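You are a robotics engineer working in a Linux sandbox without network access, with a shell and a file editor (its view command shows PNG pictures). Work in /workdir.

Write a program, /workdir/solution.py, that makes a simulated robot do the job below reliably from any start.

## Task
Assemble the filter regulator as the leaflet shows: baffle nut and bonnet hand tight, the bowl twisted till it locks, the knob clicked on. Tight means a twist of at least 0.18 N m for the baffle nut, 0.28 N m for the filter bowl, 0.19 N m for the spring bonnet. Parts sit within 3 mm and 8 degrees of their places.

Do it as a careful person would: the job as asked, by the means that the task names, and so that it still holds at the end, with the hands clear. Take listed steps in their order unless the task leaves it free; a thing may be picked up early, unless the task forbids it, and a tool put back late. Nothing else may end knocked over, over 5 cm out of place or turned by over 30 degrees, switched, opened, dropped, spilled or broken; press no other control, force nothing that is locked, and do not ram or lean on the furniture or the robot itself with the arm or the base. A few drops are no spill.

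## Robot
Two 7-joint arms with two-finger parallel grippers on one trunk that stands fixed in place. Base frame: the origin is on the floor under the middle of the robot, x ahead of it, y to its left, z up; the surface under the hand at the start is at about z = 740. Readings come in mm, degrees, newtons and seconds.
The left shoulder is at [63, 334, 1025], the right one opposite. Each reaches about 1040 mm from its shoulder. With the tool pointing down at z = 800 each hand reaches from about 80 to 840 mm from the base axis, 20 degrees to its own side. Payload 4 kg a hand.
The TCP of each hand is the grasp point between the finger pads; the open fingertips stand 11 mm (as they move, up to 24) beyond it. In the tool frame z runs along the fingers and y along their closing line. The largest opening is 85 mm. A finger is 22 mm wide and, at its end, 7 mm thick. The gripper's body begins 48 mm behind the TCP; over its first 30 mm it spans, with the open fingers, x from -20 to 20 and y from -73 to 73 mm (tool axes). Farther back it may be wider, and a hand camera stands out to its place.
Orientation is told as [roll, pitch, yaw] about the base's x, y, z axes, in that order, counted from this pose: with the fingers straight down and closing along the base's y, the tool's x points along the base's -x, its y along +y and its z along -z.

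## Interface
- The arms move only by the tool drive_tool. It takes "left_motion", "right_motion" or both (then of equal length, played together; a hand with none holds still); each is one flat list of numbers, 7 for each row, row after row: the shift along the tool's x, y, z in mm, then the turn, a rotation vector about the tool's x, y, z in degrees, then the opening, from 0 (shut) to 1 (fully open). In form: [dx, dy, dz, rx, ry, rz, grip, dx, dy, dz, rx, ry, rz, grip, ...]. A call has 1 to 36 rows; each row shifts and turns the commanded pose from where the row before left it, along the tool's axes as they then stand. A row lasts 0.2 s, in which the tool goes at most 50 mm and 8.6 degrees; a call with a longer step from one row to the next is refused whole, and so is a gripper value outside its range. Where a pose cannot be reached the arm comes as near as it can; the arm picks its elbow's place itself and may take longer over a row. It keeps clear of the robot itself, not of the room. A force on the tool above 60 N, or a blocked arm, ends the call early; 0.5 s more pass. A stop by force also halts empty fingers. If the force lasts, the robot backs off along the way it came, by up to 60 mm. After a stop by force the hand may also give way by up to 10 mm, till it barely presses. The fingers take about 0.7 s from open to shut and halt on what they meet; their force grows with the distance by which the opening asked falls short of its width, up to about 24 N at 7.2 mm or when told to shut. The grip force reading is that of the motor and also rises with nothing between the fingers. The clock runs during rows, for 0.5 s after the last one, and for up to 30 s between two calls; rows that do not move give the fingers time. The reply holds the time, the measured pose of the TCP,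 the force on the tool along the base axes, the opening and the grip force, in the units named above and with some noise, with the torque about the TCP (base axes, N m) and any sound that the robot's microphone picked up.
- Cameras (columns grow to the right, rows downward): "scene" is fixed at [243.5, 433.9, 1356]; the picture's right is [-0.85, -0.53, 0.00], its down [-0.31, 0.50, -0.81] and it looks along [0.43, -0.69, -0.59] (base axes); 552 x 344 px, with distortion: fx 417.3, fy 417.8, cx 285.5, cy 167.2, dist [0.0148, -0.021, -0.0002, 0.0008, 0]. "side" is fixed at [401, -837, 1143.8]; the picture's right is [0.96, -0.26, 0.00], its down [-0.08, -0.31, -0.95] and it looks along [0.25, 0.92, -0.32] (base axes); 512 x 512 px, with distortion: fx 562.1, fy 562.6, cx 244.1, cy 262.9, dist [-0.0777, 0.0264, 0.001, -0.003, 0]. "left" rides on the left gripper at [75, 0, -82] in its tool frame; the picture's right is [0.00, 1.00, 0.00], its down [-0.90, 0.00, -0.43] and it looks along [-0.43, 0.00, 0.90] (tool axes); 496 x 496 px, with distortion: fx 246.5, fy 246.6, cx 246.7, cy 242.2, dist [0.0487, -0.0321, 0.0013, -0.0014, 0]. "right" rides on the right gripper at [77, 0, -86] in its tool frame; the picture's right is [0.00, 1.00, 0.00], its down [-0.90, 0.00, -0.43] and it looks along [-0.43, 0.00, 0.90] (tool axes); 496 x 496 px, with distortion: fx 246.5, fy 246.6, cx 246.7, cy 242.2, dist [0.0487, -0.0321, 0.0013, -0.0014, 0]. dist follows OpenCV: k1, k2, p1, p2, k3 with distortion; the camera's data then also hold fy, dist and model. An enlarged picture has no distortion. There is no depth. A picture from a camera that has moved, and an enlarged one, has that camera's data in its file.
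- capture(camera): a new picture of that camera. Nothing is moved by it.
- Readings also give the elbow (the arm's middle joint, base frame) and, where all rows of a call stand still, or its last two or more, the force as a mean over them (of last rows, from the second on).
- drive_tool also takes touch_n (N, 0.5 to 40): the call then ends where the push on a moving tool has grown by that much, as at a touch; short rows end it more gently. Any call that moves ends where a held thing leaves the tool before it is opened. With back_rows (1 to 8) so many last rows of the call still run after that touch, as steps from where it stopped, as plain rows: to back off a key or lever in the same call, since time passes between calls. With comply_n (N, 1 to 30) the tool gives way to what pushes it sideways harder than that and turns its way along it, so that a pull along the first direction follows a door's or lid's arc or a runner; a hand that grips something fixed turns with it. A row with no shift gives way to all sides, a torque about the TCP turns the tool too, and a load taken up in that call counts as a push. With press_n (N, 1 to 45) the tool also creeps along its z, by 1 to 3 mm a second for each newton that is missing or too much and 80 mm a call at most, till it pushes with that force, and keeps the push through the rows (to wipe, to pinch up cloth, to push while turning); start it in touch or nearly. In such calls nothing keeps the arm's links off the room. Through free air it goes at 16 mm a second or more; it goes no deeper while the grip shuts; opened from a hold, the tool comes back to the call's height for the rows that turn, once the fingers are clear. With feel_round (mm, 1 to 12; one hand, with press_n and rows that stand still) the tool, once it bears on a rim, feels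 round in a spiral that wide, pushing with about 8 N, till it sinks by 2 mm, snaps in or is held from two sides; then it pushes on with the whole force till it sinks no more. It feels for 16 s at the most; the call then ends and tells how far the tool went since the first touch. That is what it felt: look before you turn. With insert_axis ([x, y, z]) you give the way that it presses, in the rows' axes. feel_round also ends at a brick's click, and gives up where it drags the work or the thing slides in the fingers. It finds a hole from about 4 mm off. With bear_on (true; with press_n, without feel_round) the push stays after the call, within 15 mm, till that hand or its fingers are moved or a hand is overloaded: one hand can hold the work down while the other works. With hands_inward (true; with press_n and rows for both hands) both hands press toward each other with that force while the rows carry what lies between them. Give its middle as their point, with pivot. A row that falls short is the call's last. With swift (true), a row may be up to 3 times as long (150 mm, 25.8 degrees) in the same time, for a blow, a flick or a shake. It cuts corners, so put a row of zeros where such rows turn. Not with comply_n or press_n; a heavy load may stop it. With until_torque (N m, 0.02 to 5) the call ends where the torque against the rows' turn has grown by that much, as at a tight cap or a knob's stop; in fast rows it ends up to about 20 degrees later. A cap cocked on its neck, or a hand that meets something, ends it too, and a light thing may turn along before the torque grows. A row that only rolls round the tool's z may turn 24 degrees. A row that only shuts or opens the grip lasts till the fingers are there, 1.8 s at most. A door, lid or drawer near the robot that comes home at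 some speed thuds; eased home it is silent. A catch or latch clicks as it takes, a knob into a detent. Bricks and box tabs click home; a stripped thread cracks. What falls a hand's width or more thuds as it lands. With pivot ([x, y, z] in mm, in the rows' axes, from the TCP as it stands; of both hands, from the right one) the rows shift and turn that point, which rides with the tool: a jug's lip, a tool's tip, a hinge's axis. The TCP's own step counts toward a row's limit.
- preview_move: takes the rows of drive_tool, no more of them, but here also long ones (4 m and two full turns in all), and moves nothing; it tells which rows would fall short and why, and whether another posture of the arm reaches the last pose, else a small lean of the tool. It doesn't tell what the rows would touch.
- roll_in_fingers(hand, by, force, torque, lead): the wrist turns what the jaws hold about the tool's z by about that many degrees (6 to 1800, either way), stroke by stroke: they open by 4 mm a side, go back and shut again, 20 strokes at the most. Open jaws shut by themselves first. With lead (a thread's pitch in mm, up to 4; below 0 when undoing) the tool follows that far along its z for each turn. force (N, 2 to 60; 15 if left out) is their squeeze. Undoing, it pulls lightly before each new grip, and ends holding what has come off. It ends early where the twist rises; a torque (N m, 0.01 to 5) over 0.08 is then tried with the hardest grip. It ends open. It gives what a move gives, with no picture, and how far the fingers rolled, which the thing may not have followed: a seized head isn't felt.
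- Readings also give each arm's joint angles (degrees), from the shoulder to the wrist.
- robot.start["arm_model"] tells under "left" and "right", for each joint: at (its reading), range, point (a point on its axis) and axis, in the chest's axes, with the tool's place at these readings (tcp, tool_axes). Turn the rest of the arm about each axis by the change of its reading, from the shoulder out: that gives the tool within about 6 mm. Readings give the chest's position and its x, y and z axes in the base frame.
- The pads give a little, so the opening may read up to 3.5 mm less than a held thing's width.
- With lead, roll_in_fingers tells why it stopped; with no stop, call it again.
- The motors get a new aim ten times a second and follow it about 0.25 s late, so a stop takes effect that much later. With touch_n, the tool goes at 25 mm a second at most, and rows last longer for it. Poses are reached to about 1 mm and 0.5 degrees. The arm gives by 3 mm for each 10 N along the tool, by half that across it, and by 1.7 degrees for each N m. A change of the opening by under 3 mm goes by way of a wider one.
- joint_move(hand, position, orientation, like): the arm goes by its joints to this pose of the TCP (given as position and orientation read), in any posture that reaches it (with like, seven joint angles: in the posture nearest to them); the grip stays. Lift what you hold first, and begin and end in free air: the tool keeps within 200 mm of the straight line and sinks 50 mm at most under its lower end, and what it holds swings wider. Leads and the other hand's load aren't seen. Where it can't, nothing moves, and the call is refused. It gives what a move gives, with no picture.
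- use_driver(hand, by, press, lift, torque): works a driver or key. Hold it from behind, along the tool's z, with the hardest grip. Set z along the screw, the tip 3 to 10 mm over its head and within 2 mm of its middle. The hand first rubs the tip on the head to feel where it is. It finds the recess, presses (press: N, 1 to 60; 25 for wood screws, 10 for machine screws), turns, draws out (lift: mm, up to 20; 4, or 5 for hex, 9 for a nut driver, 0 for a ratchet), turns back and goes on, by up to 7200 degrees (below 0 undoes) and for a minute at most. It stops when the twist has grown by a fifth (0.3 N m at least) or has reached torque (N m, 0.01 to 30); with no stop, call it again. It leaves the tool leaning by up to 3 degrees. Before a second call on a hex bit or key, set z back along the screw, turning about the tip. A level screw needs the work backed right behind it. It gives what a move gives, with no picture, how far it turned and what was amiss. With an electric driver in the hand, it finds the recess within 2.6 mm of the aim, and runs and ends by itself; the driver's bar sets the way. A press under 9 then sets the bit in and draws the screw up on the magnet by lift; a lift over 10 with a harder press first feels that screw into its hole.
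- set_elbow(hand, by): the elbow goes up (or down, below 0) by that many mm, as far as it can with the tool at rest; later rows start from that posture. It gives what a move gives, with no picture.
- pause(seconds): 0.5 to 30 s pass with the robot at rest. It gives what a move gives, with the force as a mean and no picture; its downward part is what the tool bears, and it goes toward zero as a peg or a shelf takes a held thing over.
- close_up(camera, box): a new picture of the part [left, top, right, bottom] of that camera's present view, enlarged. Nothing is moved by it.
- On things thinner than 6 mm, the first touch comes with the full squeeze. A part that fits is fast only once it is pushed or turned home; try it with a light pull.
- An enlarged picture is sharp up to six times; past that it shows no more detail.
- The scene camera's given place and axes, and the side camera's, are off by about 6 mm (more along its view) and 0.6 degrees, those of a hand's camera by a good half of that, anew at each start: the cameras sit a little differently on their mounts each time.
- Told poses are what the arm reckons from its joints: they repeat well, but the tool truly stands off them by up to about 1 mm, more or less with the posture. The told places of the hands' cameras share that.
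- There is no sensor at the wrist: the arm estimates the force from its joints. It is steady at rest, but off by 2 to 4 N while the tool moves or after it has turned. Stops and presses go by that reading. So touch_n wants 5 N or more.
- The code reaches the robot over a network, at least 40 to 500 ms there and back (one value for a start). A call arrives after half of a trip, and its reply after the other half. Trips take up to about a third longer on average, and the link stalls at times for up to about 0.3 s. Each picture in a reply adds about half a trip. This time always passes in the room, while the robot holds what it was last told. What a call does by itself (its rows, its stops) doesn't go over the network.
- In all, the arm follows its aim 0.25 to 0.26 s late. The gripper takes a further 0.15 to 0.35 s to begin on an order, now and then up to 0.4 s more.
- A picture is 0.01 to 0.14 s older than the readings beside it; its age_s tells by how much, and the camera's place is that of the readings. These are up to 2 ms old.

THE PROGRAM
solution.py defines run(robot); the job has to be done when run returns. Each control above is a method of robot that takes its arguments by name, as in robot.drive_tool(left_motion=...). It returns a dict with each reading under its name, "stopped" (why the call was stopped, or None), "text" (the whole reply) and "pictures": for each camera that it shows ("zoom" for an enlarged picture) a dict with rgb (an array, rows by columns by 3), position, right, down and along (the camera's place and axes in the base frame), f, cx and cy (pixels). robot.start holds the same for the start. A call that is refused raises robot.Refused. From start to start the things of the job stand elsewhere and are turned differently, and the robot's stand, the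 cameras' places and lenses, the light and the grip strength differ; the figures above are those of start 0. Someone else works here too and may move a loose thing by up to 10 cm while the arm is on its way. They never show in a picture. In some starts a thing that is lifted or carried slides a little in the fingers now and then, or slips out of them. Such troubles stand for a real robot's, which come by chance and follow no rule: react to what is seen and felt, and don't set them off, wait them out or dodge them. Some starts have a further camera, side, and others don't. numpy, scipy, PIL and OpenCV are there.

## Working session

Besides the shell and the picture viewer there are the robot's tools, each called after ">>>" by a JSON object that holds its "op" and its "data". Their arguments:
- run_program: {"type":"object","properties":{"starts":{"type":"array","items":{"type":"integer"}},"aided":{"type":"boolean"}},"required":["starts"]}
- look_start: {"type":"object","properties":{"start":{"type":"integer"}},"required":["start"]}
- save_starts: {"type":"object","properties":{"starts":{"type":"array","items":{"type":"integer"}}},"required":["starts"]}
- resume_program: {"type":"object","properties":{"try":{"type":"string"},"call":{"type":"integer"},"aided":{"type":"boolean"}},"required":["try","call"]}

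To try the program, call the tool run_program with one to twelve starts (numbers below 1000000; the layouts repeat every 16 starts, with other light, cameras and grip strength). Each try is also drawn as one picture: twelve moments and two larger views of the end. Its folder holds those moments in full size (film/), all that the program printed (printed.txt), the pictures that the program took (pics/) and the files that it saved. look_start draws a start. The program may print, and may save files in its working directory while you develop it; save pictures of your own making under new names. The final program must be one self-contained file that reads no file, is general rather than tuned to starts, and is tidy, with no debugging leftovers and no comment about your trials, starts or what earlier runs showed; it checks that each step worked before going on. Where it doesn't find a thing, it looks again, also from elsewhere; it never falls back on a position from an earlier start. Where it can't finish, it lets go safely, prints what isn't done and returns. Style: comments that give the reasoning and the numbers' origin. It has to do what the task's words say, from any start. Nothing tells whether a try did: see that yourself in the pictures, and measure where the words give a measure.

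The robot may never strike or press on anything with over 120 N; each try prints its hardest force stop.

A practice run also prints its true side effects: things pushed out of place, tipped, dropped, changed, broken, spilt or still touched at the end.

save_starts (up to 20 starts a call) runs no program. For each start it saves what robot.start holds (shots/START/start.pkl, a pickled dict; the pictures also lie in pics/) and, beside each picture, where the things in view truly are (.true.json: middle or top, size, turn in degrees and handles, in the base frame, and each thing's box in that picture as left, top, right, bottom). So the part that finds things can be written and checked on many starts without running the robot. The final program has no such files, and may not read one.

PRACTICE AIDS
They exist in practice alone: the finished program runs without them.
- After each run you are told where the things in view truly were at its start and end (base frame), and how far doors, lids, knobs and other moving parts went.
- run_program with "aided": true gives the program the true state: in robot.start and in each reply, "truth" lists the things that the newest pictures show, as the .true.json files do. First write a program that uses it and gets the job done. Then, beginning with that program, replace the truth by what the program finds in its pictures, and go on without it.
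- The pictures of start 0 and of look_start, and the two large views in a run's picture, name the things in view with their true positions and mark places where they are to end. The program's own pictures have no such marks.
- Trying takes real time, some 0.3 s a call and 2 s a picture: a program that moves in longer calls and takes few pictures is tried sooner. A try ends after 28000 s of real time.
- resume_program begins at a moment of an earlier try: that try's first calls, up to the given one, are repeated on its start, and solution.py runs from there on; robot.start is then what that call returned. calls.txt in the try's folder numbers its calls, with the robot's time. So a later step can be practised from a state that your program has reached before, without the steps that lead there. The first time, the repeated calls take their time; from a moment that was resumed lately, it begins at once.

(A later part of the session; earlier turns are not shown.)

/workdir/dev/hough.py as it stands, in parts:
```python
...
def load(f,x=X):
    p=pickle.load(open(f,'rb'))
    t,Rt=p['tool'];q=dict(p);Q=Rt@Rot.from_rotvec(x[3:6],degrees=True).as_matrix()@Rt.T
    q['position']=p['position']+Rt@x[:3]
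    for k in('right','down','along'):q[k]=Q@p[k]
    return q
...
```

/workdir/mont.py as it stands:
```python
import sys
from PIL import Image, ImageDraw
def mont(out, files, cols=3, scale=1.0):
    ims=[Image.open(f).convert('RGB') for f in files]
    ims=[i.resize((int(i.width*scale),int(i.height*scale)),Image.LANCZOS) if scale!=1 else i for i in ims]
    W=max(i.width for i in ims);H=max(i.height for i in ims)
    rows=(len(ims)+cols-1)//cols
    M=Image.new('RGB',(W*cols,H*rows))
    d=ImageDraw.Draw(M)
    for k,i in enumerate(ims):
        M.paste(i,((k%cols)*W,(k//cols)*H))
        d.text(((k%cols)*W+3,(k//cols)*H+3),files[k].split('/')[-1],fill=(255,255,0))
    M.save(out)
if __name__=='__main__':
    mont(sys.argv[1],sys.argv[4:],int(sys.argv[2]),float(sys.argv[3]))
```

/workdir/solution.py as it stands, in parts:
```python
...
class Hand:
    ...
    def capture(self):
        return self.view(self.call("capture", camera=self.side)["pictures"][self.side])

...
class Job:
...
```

```bash
cd /workdir && grep close_up runs/047_start167/calls.txt | awk '$2>600 && $2<800' | tr '\n' ';'; echo; ls runs/047_start167/pics | grep png | sed -n '95,150p' | tr '\n' ' '
```

```text
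298 607.6 s close_up;299 608.0 s close_up;300 608.2 s close_up;301 608.6 s close_up;302 608.9 s close_up;303 609.2 s close_up;307 622.1 s close_up;320 642.7 s close_up;321 643.0 s close_up;322 643.3 s close_up;323 643.7 s close_up;324 644.0 s close_up;325 645.6 s close_up;329 656.9 s close_up;335 666.9 s close_up;338 669.8 s close_up;346 680.4 s close_up;351 687.0 s close_up;352 687.3 s close_up;353 687.6 s close_up;354 688.0 s close_up;355 688.3 s close_up;359 700.9 s close_up;365 710.2 s close_up;373 721.5 s close_up;378 728.1 s close_up;379 728.4 s close_up;380 728.8 s close_up;381 729.1 s close_up;385 742.1 s close_up;398 763.0 s close_up;399 763.5 s close_up;400 763.8 s close_up;401 765.8 s close_up;405 776.2 s close_up;411 786.9 s close_up;419 798.9 s close_up;
277_zoom.png 280_left.png 281_right.png 282_zoom.png 283_zoom.png 284_zoom.png 285_zoom.png 286_zoom.png 287_zoom.png 292_zoom.png 298_zoom.png 326_zoom.png 335_left.png 336_right.png 337_zoom.png 338_zoom.png 339_zoom.png 340_zoom.png 341_zoom.png 342_zoom.png 346_zoom.png 358_left.png 359_right.png 360_zoom.png 361_zoom.png 362_zoom.png 363_zoom.png 364_zoom.png 365_zoom.png 369_zoom.png 376_zoom.png 379_zoom.png 387_zoom.png 390_left.png 391_right.png 392_zoom.png 393_zoom.png 394_zoom.png 395_zoom.png 396_zoom.png 401_zoom.png 407_zoom.png 415_zoom.png 418_left.png 419_right.png 420_zoom.png 421_zoom.png 422_zoom.png 423_zoom.png 428_zoom.png 439_left.png 440_right.png 441_zoom.png 442_zoom.png 443_zoom.png 444_zoom.png 
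```

```bash
cd /workdir && P=runs/047_start167/pics && python3 mont.py /workdir/dev/poppet167.png 4 0.6 $P/369_zoom.png $P/379_zoom.png $P/387_zoom.png $P/415_zoom.png; cat dev/x_bon3.py
```

```text
def run(robot):
    job = DEV.restore(robot, STATE)
    for h in job.hands: h.aim = h.pose
    def truth(hand):
        hand.capture()
        return DEV.truth['spring bonnet']['yaw'] - DEV.truth['regulator head']['yaw'], DEV.truth["spring bonnet"]["centre"]
    rd, wd = job.run_down, job.wind
    def run_down(hand, part, lowest):
        rd(hand, part, lowest); print('after run_down', truth(hand))
    def wind(hand, *a):
        t = wd(hand, *a); print('after wind', round(t, 2), truth(hand)); return t
    job.run_down, job.wind = run_down, wind; DEV.state = lambda j: None
    job.work()
```

View /workdir/dev/poppet167.png

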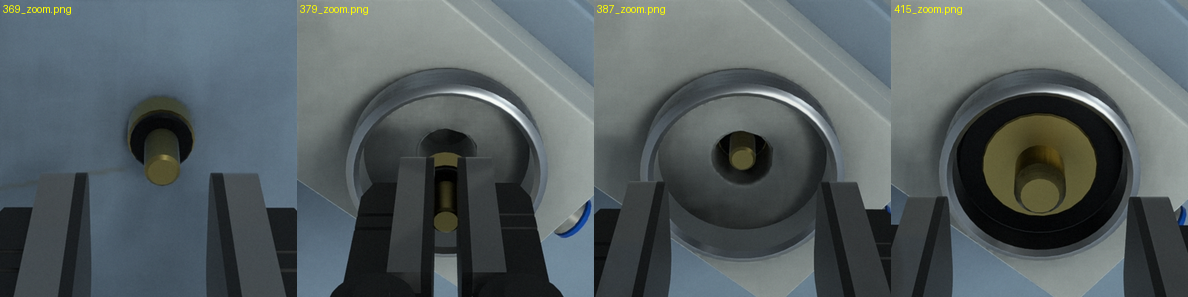

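```bash
cd /workdir && cat > dev/x_nut.py <<'E'


def run(robot):
    job = Job(robot) if 'left' in robot.start['pictures'] and 'arm_model' in robot.start else None
    r = dict(robot.start)
    side = min(('left', 'right'), key=lambda s: abs(r[s + '_orientation'][0]) + abs(r[s + '_orientation'][1]))
    print('worker', side, r[side + '_position'], r[side + '_width'])
    def row(rz, grip):
        return robot.drive_tool(**{side + '_motion': [0., 0., 0., 0., 0., float(rz), float(grip)] + [0.] * 6 + [float(grip)]})
    def yaw():
        t = {x['name']: x for x in robot.capture(camera=side)['truth']}
        return round((t['baffle nut']['yaw'] - t['regulator head']['yaw']) % 360, 1), t['baffle nut']['centre'][2]
    wide = 45 / 85
    print('as left', yaw())
    row(-6, wide); row(3, wide); print('idle cw', [row(1, wide)[side + '_torque'][2] for _ in range(3)])
    print('grip', row(0, 0)[side + '_grip_force'])
    for k in range(14):
        t = row(1.5, 0)[side + '_torque'][2]
        print('cw', 1.5 * (k + 1), t, yaw() if k % 2 else '')
        if t > 0.85: break
    print('released', row(0, wide)[side + '_torque'][2], yaw())
    row(6, wide); row(-3, wide); print('idle ccw', [row(-1, wide)[side + '_torque'][2] for _ in range(3)])
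    row(0, 0)
    for k in range(26):
        t = row(-3, 0)[side + '_torque'][2]
        print('ccw', 3 * (k + 1), t, yaw() if k % 3 == 2 else '')
    print('released', row(0, wide)[side + '_torque'][2], yaw())
E
sed -i '/job = Job(robot) if/d' dev/x_nut.py; cp dev/x_nut.py solution.py
```

```text
(no output)
```

>>> {"op": "resume_program", "data": {"try": "047_start163", "call": 229, "aided": true}}

```text
start 163: the program ran to its end; ended at 565 s after 72 calls; force stops 0; side effects: fr head is still touched; picture: runs/048_start163/film.png
truly, at the start (base frame, mm): regulator head middle [687.0, -7.0, 783.0], turned -64.0 degrees; swirl ring middle [579.0, 70.0, 746.0], turned 40.0 degrees; filter element middle [586.0, -47.0, 756.0], turned 31.0 degrees; valve poppet middle [527.0, -79.0, 749.0], turned -175.0 degrees; diaphragm middle [668.0, 129.0, 748.0], turned 103.0 degrees; range spring middle [779.0, -263.0, 756.0], turned 159.0 degrees; baffle nut middle [792.0, -105.0, 745.0], turned -121.0 degrees; filter bowl middle [650.0, 246.0, 781.0], turned 172.0 degrees; spring bonnet middle [568.0, -178.0, 765.0], turned -63.0 degrees; setting knob middle [654.0, -228.0, 751.0], turned -111.0 degrees; switching valve middle [595.0, -498.0, 773.0], turned -90.0 degrees; coil spring middle [588.0, 350.0, 747.0], turned 120.0 degrees; cylinder cap middle [664.0, 316.0, 744.0], turned -55.0 degrees; coil spring middle [592.0, 400.0, 747.0], turned 50.0 degrees; switching valve middle [683.0, -498.0, 773.0], turned -90.0 degrees; switching valve middle [595.0, -562.0, 773.0], turned -90.0 degrees
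truly, at the end (base frame, mm): regulator head middle [660.0, -9.0, 784.0], turned -90.0 degrees; swirl ring middle [660.0, 31.0, 782.0], turned 37.0 degrees; filter element middle [660.0, 31.0, 801.0], turned 31.0 degrees; valve poppet middle [527.0, -79.0, 749.0], turned -175.0 degrees; diaphragm middle [668.0, 129.0, 748.0], turned 103.0 degrees; range spring middle [779.0, -263.0, 756.0], turned 159.0 degrees; baffle nut middle [660.0, 31.0, 822.0], turned -74.0 degrees; filter bowl middle [650.0, 246.0, 781.0], turned 172.0 degrees; spring bonnet middle [568.0, -178.0, 765.0], turned -63.0 degrees; setting knob middle [654.0, -228.0, 751.0], turned -111.0 degrees; regulator leaflet middle [946.0, -3.0, 873.0], turned -91.0 degrees; cylinder cap middle [664.0, 316.0, 744.0], turned -55.0 degrees; cylinder cap middle [742.0, 316.0, 744.0], turned 15.0 degrees; coil spring middle [588.0, 350.0, 747.0], turned 120.0 degrees; cylinder cap middle [660.0, 388.0, 744.0], turned -90.0 degrees; cylinder cap middle [738.0, 388.0, 744.0], turned -20.0 degrees
worker left [660.1, 32.0, 837.5] 42.0
as left (306.0, 822.0)
idle cw [-0.01, -0.02, -0.01]
grip 35.2
cw 1.5 0.25 
cw 3.0 0.3 (305.0, 822.0)
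cw 4.5 0.25 
cw 6.0 0.04 (305.0, 822.0)
cw 7.5 -0.17 
cw 9.0 0.1 (305.0, 822.0)
cw 10.5 0.03 
cw 12.0 0.06 (305.0, 822.0)
cw 13.5 0.39 
cw 15.0 0.41 (304.0, 822.0)
cw 16.5 0.56 
cw 18.0 0.53 (302.0, 822.0)
cw 19.5 0.69 
cw 21.0 0.7 (299.0, 823.0)
released 0.21 (299.0, 822.0)
idle ccw [0.15, 0.13, 0.05]
ccw 3 -0.49 
ccw 6 -0.35 
ccw 9 -0.42 (305.0, 822.0)
ccw 12 -0.18 
ccw 15 -0.23 
ccw 18 -0.04 (315.0, 822.0)
ccw 21 0.03 
ccw 24 -0.25 
ccw 27 -0.09 (324.0, 822.0)
ccw 30 -0.1 
ccw 33 -0.21 
ccw 36 -0.05 (333.0, 822.0)
ccw 39 -0.08 
ccw 42 -0.12 
ccw 45 -0.04 (342.0, 822.0)
ccw 48 -0.04 
ccw 51 0.06 
ccw 54 -0.13 (351.0, 822.0)
ccw 57 -0.04 
ccw 60 -0.15 
ccw 63 -0.16 (1.0, 822.0)
ccw 66 -0.1 
ccw 69 -0.25 
ccw 72 -0.17 (10.0, 822.0)
ccw 75 -0.09 
ccw 78 -0.13 
released -0.02 (16.0, 822.0)
```

>>> {"op": "resume_program", "data": {"try": "047_start165", "call": 215, "aided": true}}

```text
start 165: the program ran to its end; ended at 537 s after 72 calls; force stops 0; side effects: fr head is still touched; picture: runs/049_start165/film.png
truly, at the start (base frame, mm): regulator head middle [657.0, 9.0, 783.0], turned -87.0 degrees; swirl ring middle [609.0, 138.0, 746.0], turned 47.0 degrees; filter element middle [622.0, 254.0, 756.0], turned -154.0 degrees; valve poppet middle [759.0, 92.0, 749.0], turned 70.0 degrees; diaphragm middle [547.0, 43.0, 748.0], turned -104.0 degrees; range spring middle [514.0, -133.0, 756.0], turned -36.0 degrees; baffle nut middle [725.0, 266.0, 745.0], turned -46.0 degrees; filter bowl middle [531.0, 174.0, 781.0], turned -157.0 degrees; spring bonnet middle [665.0, -174.0, 765.0], turned 7.0 degrees; setting knob middle [538.0, -24.0, 751.0], turned -17.0 degrees; coil spring middle [538.0, 400.0, 747.0], turned 120.0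 degrees; cylinder cap middle [614.0, 366.0, 744.0], turned -55.0 degrees; coil spring middle [542.0, 450.0, 747.0], turned 50.0 degrees; cylinder cap middle [610.0, 438.0, 744.0], turned -90.0 degrees; switching valve middle [545.0, -448.0, 773.0], turned -90.0 degrees; coil spring middle [538.0, 500.0, 747.0], turned -20.0 degrees
truly, at the end (base frame, mm): regulator head middle [655.0, 8.0, 784.0], turned -87.0 degrees; swirl ring middle [653.0, 48.0, 782.0], turned 45.0 degrees; filter element middle [653.0, 48.0, 801.0], turned -154.0 degrees; valve poppet middle [759.0, 92.0, 749.0], turned 70.0 degrees; diaphragm middle [547.0, 43.0, 748.0], turned -104.0 degrees; range spring middle [514.0, -133.0, 756.0], turned -36.0 degrees; baffle nut middle [653.0, 48.0, 822.0], turned -33.0 degrees; filter bowl middle [531.0, 174.0, 781.0], turned -157.0 degrees; spring bonnet middle [725.0, -205.0, 765.0], turned 7.0 degrees; setting knob middle [538.0, -24.0, 751.0], turned -17.0 degrees; regulator leaflet middle [896.0, 60.0, 873.0], turned -91.0 degrees; cylinder cap middle [614.0, 366.0, 744.0], turned -55.0 degrees; cylinder cap middle [692.0, 366.0, 744.0], turned 15.0 degrees; coil spring middle [538.0, 400.0, 747.0], turned 120.0 degrees; switching valve middle [633.0, -448.0, 773.0], turned -90.0 degrees; cylinder cap middle [688.0, 438.0, 744.0], turned -20.0 degrees
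worker left [653.8, 48.6, 838.5] 42.0
as left (9.0, 822.0)
idle cw [0.04, -0.03, 0.06]
grip 28.6
cw 1.5 0.33 
cw 3.0 0.49 (8.0, 822.0)
cw 4.5 0.43 
cw 6.0 0.52 (8.0, 822.0)
cw 7.5 0.5 
cw 9.0 0.58 (8.0, 822.0)
cw 10.5 0.43 
cw 12.0 0.4 (8.0, 822.0)
cw 13.5 0.52 
cw 15.0 0.52 (8.0, 822.0)
cw 16.5 0.39 
cw 18.0 0.34 (8.0, 822.0)
cw 19.5 0.11 
cw 21.0 0.01 (8.0, 822.0)
released 0.08 (8.0, 822.0)
idle ccw [0.05, 0.13, 0.07]
ccw 3 -0.14 
ccw 6 -0.15 
ccw 9 -0.03 (8.0, 822.0)
ccw 12 -0.26 
ccw 15 -0.19 
ccw 18 -0.25 (8.0, 822.0)
ccw 21 -0.14 
ccw 24 -0.21 
ccw 27 -0.14 (8.0, 823.0)
ccw 30 -0.27 
ccw 33 -0.31 
ccw 36 -0.65 (11.0, 823.0)
ccw 39 -0.6 
ccw 42 -0.46 
ccw 45 -0.37 (20.0, 823.0)
ccw 48 -0.3 
ccw 51 -0.07 
ccw 54 -0.07 (29.0, 824.0)
ccw 57 -0.13 
ccw 60 -0.19 
ccw 63 -0.15 (38.0, 823.0)
ccw 66 -0.04 
ccw 69 -0.09 
ccw 72 -0.08 (47.0, 823.0)
ccw 75 -0.12 
ccw 78 0.03 
released 0.0 (54.0, 822.0)
```

```bash
cd /workdir && cat > dev/x_nut2.py <<'E'
import pickle
def run(robot):
    r = dict(robot.start)
    side = 'left'
    log = []
    def yaw(truth):
        t = {x['name']: x for x in truth}
        return (t['baffle nut']['yaw'] - t['regulator head']['yaw']) % 360
    def row(rz, grip, tag):
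        r = robot.drive_tool(**{side + '_motion': [0., 0., 0., 0., 0., float(rz), float(grip)] + [0.] * 6 + [float(grip)]})
        y = yaw(robot.capture(camera=side)['truth']) if grip == 0 else None
        log.append((tag, rz, r[side + '_torque'][2], r[side + '_orientation'][2], y, r[side + '_width']))
        return r[side + '_torque'][2], y
    wide = 45 / 85
    row(12, wide, 'open')
    t, y = row(0, 0, 'grip')
    for cycle in range(6):
        for k in range(40):
            t, y = row(-2, 0, 'ccw')
            if y > 342: break
        for k in range(45):
            t, y = row(2, 0, 'cw')
            if y < 301 or t > 0.7: break
    row(0, wide, 'open')
    pickle.dump(log, open('log.pkl', 'wb'))
E
cp dev/x_nut2.py solution.py
```

```text
(no output)
```

>>> {"op": "resume_program", "data": {"try": "047_start163", "call": 229, "aided": true}}

```text
start 163: the program ran to its end; ended at 817 s after 554 calls; force stops 0; side effects: fr head is still touched; picture: runs/050_start163/film.png
truly, at the start (base frame, mm): regulator head middle [687.0, -7.0, 783.0], turned -64.0 degrees; swirl ring middle [579.0, 70.0, 746.0], turned 40.0 degrees; filter element middle [586.0, -47.0, 756.0], turned 31.0 degrees; valve poppet middle [527.0, -79.0, 749.0], turned -175.0 degrees; diaphragm middle [668.0, 129.0, 748.0], turned 103.0 degrees; range spring middle [779.0, -263.0, 756.0], turned 159.0 degrees; baffle nut middle [792.0, -105.0, 745.0], turned -121.0 degrees; filter bowl middle [650.0, 246.0, 781.0], turned 172.0 degrees; spring bonnet middle [568.0, -178.0, 765.0], turned -63.0 degrees; setting knob middle [654.0, -228.0, 751.0], turned -111.0 degrees; switching valve middle [595.0, -498.0, 773.0], turned -90.0 degrees; coil spring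 middle [588.0, 350.0, 747.0], turned 120.0 degrees; cylinder cap middle [664.0, 316.0, 744.0], turned -55.0 degrees; coil spring middle [592.0, 400.0, 747.0], turned 50.0 degrees; switching valve middle [683.0, -498.0, 773.0], turned -90.0 degrees; switching valve middle [595.0, -562.0, 773.0], turned -90.0 degrees
truly, at the end (base frame, mm): regulator head middle [660.0, -9.0, 784.0], turned -90.0 degrees; swirl ring middle [661.0, 31.0, 782.0], turned 37.0 degrees; filter element middle [661.0, 31.0, 801.0], turned 30.0 degrees; valve poppet middle [527.0, -79.0, 749.0], turned -175.0 degrees; diaphragm middle [668.0, 129.0, 748.0], turned 103.0 degrees; range spring middle [779.0, -263.0, 756.0], turned 159.0 degrees; baffle nut middle [660.0, 31.0, 822.0], turned -152.0 degrees; filter bowl middle [650.0, 246.0, 781.0], turned 172.0 degrees; spring bonnet middle [568.0, -178.0, 765.0], turned -63.0 degrees; setting knob middle [654.0, -228.0, 751.0], turned -111.0 degrees; regulator leaflet middle [946.0, -3.0, 873.0], turned -91.0 degrees; cylinder cap middle [664.0, 316.0, 744.0], turned -55.0 degrees; cylinder cap middle [742.0, 316.0, 744.0], turned 15.0 degrees; cylinder cap middle [660.0, 388.0, 744.0], turned -90.0 degrees; cylinder cap middle [738.0, 388.0, 744.0], turned -20.0 degrees; switching valve middle [683.0, -498.0, 773.0], turned -90.0 degrees
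```

```bash
cd /workdir && cp dev/final_047.py solution.py && python3 - <<'E'
import pickle, numpy as np
L=pickle.load(open('runs/050_start163/log.pkl','rb'))
print(len(L))
rows=[]
prev=None
for tag,rz,t,o,y,w in L:
    if tag in('cw','ccw') and prev is not None:
        rows.append((tag,t,y,y-prev))
    prev=y
for lo in range(297,345,3):
    out=[]
    for tag in('cw','ccw'):
        v=[t for g,t,y,d in rows if g==tag and lo<=y<lo+3 and abs(d)>=1]
        out.append((np.mean(v) if v else np.nan,len(v),np.std(v) if v else 0))
    print(lo,lo+2,'cw %.2f n%d sd %.2f'%out[0],' ccw %.2f n%d sd %.2f'%out[1],' half diff %.2f'%((out[0][0]-out[1][0])/2))
print([(g,t,y) for g,t,y,d in rows[:50]])
E
```

```text
278
297 299 cw 0.59 n1 sd 0.00  ccw nan n0 sd 0.00  half diff nan
300 302 cw 0.61 n12 sd 0.10  ccw -0.29 n6 sd 0.12  half diff 0.45
303 305 cw 0.57 n6 sd 0.12  ccw -0.39 n7 sd 0.14  half diff 0.48
306 308 cw 0.44 n12 sd 0.16  ccw -0.30 n9 sd 0.13  half diff 0.37
309 311 cw 0.34 n9 sd 0.15  ccw -0.28 n9 sd 0.10  half diff 0.31
312 314 cw 0.32 n10 sd 0.12  ccw -0.24 n9 sd 0.14  half diff 0.28
315 317 cw 0.19 n10 sd 0.12  ccw -0.25 n10 sd 0.07  half diff 0.22
318 320 cw 0.26 n8 sd 0.10  ccw -0.23 n8 sd 0.13  half diff 0.24
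321 323 cw 0.18 n11 sd 0.10  ccw -0.28 n7 sd 0.15  half diff 0.23
324 326 cw 0.16 n7 sd 0.03  ccw -0.22 n11 sd 0.07  half diff 0.19
327 329 cw 0.15 n12 sd 0.06  ccw -0.22 n7 sd 0.04  half diff 0.19
330 332 cw 0.18 n6 sd 0.03  ccw -0.11 n11 sd 0.10  half diff 0.15
333 335 cw 0.06 n12 sd 0.07  ccw -0.11 n6 sd 0.04  half diff 0.08
336 338 cw 0.10 n7 sd 0.08  ccw -0.10 n11 sd 0.07  half diff 0.10
339 341 cw 0.03 n11 sd 0.09  ccw -0.06 n8 sd 0.04  half diff 0.05
342 344 cw 0.04 n6 sd 0.08  ccw -0.05 n11 sd 0.07  half diff 0.05
[('ccw', -0.49, 306.0), ('ccw', -0.31, 308.0), ('ccw', -0.08, 310.0), ('ccw', -0.35, 312.0), ('ccw', -0.32, 314.0), ('ccw', -0.27, 316.0), ('ccw', -0.35, 318.0), ('ccw', -0.31, 320.0), ('ccw', -0.35, 322.0), ('ccw', -0.32, 324.0), ('ccw', -0.19, 326.0), ('ccw', -0.3, 328.0), ('ccw', -0.21, 330.0), ('ccw', -0.13, 332.0), ('ccw', -0.16, 334.0), ('ccw', -0.06, 336.0), ('ccw', -0.14, 339.0), ('ccw', -0.08, 340.0), ('ccw', -0.07, 342.0), ('ccw', 0.04, 344.0), ('cw', 0.02, 343.0), ('cw', 0.15, 341.0), ('cw', 0.15, 339.0), ('cw', 0.07, 337.0), ('cw', 0.1, 335.0), ('cw', 0.11, 333.0), ('cw', 0.15, 331.0), ('cw', 0.16, 329.0), ('cw', 0.2, 327.0), ('cw', 0.11, 325.0), ('cw', 0.16, 324.0), ('cw', 0.29, 322.0), ('cw', 0.31, 320.0), ('cw', 0.39, 318.0), ('cw', 0.25, 317.0), ('cw', 0.37, 314.0), ('cw', 0.46, 313.0), ('cw', 0.46, 311.0), ('cw', 0.37, 309.0), ('cw', 0.27, 307.0), ('cw', 0.64, 306.0), ('cw', 0.67, 304.0), ('cw', 0.56, 302.0), ('cw', 0.72, 300.0), ('ccw', -0.01, 300.0), ('ccw', -0.3, 301.0), ('ccw', -0.39, 303.0), ('ccw', -0.56, 305.0), ('ccw', -0.2, 307.0), ('ccw', -0.32, 309.0)]
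```

```bash
cd /workdir && md5sum solution.py
```

```text
9a17dc6a48858dc57d583d9a5ef45986  solution.py
```

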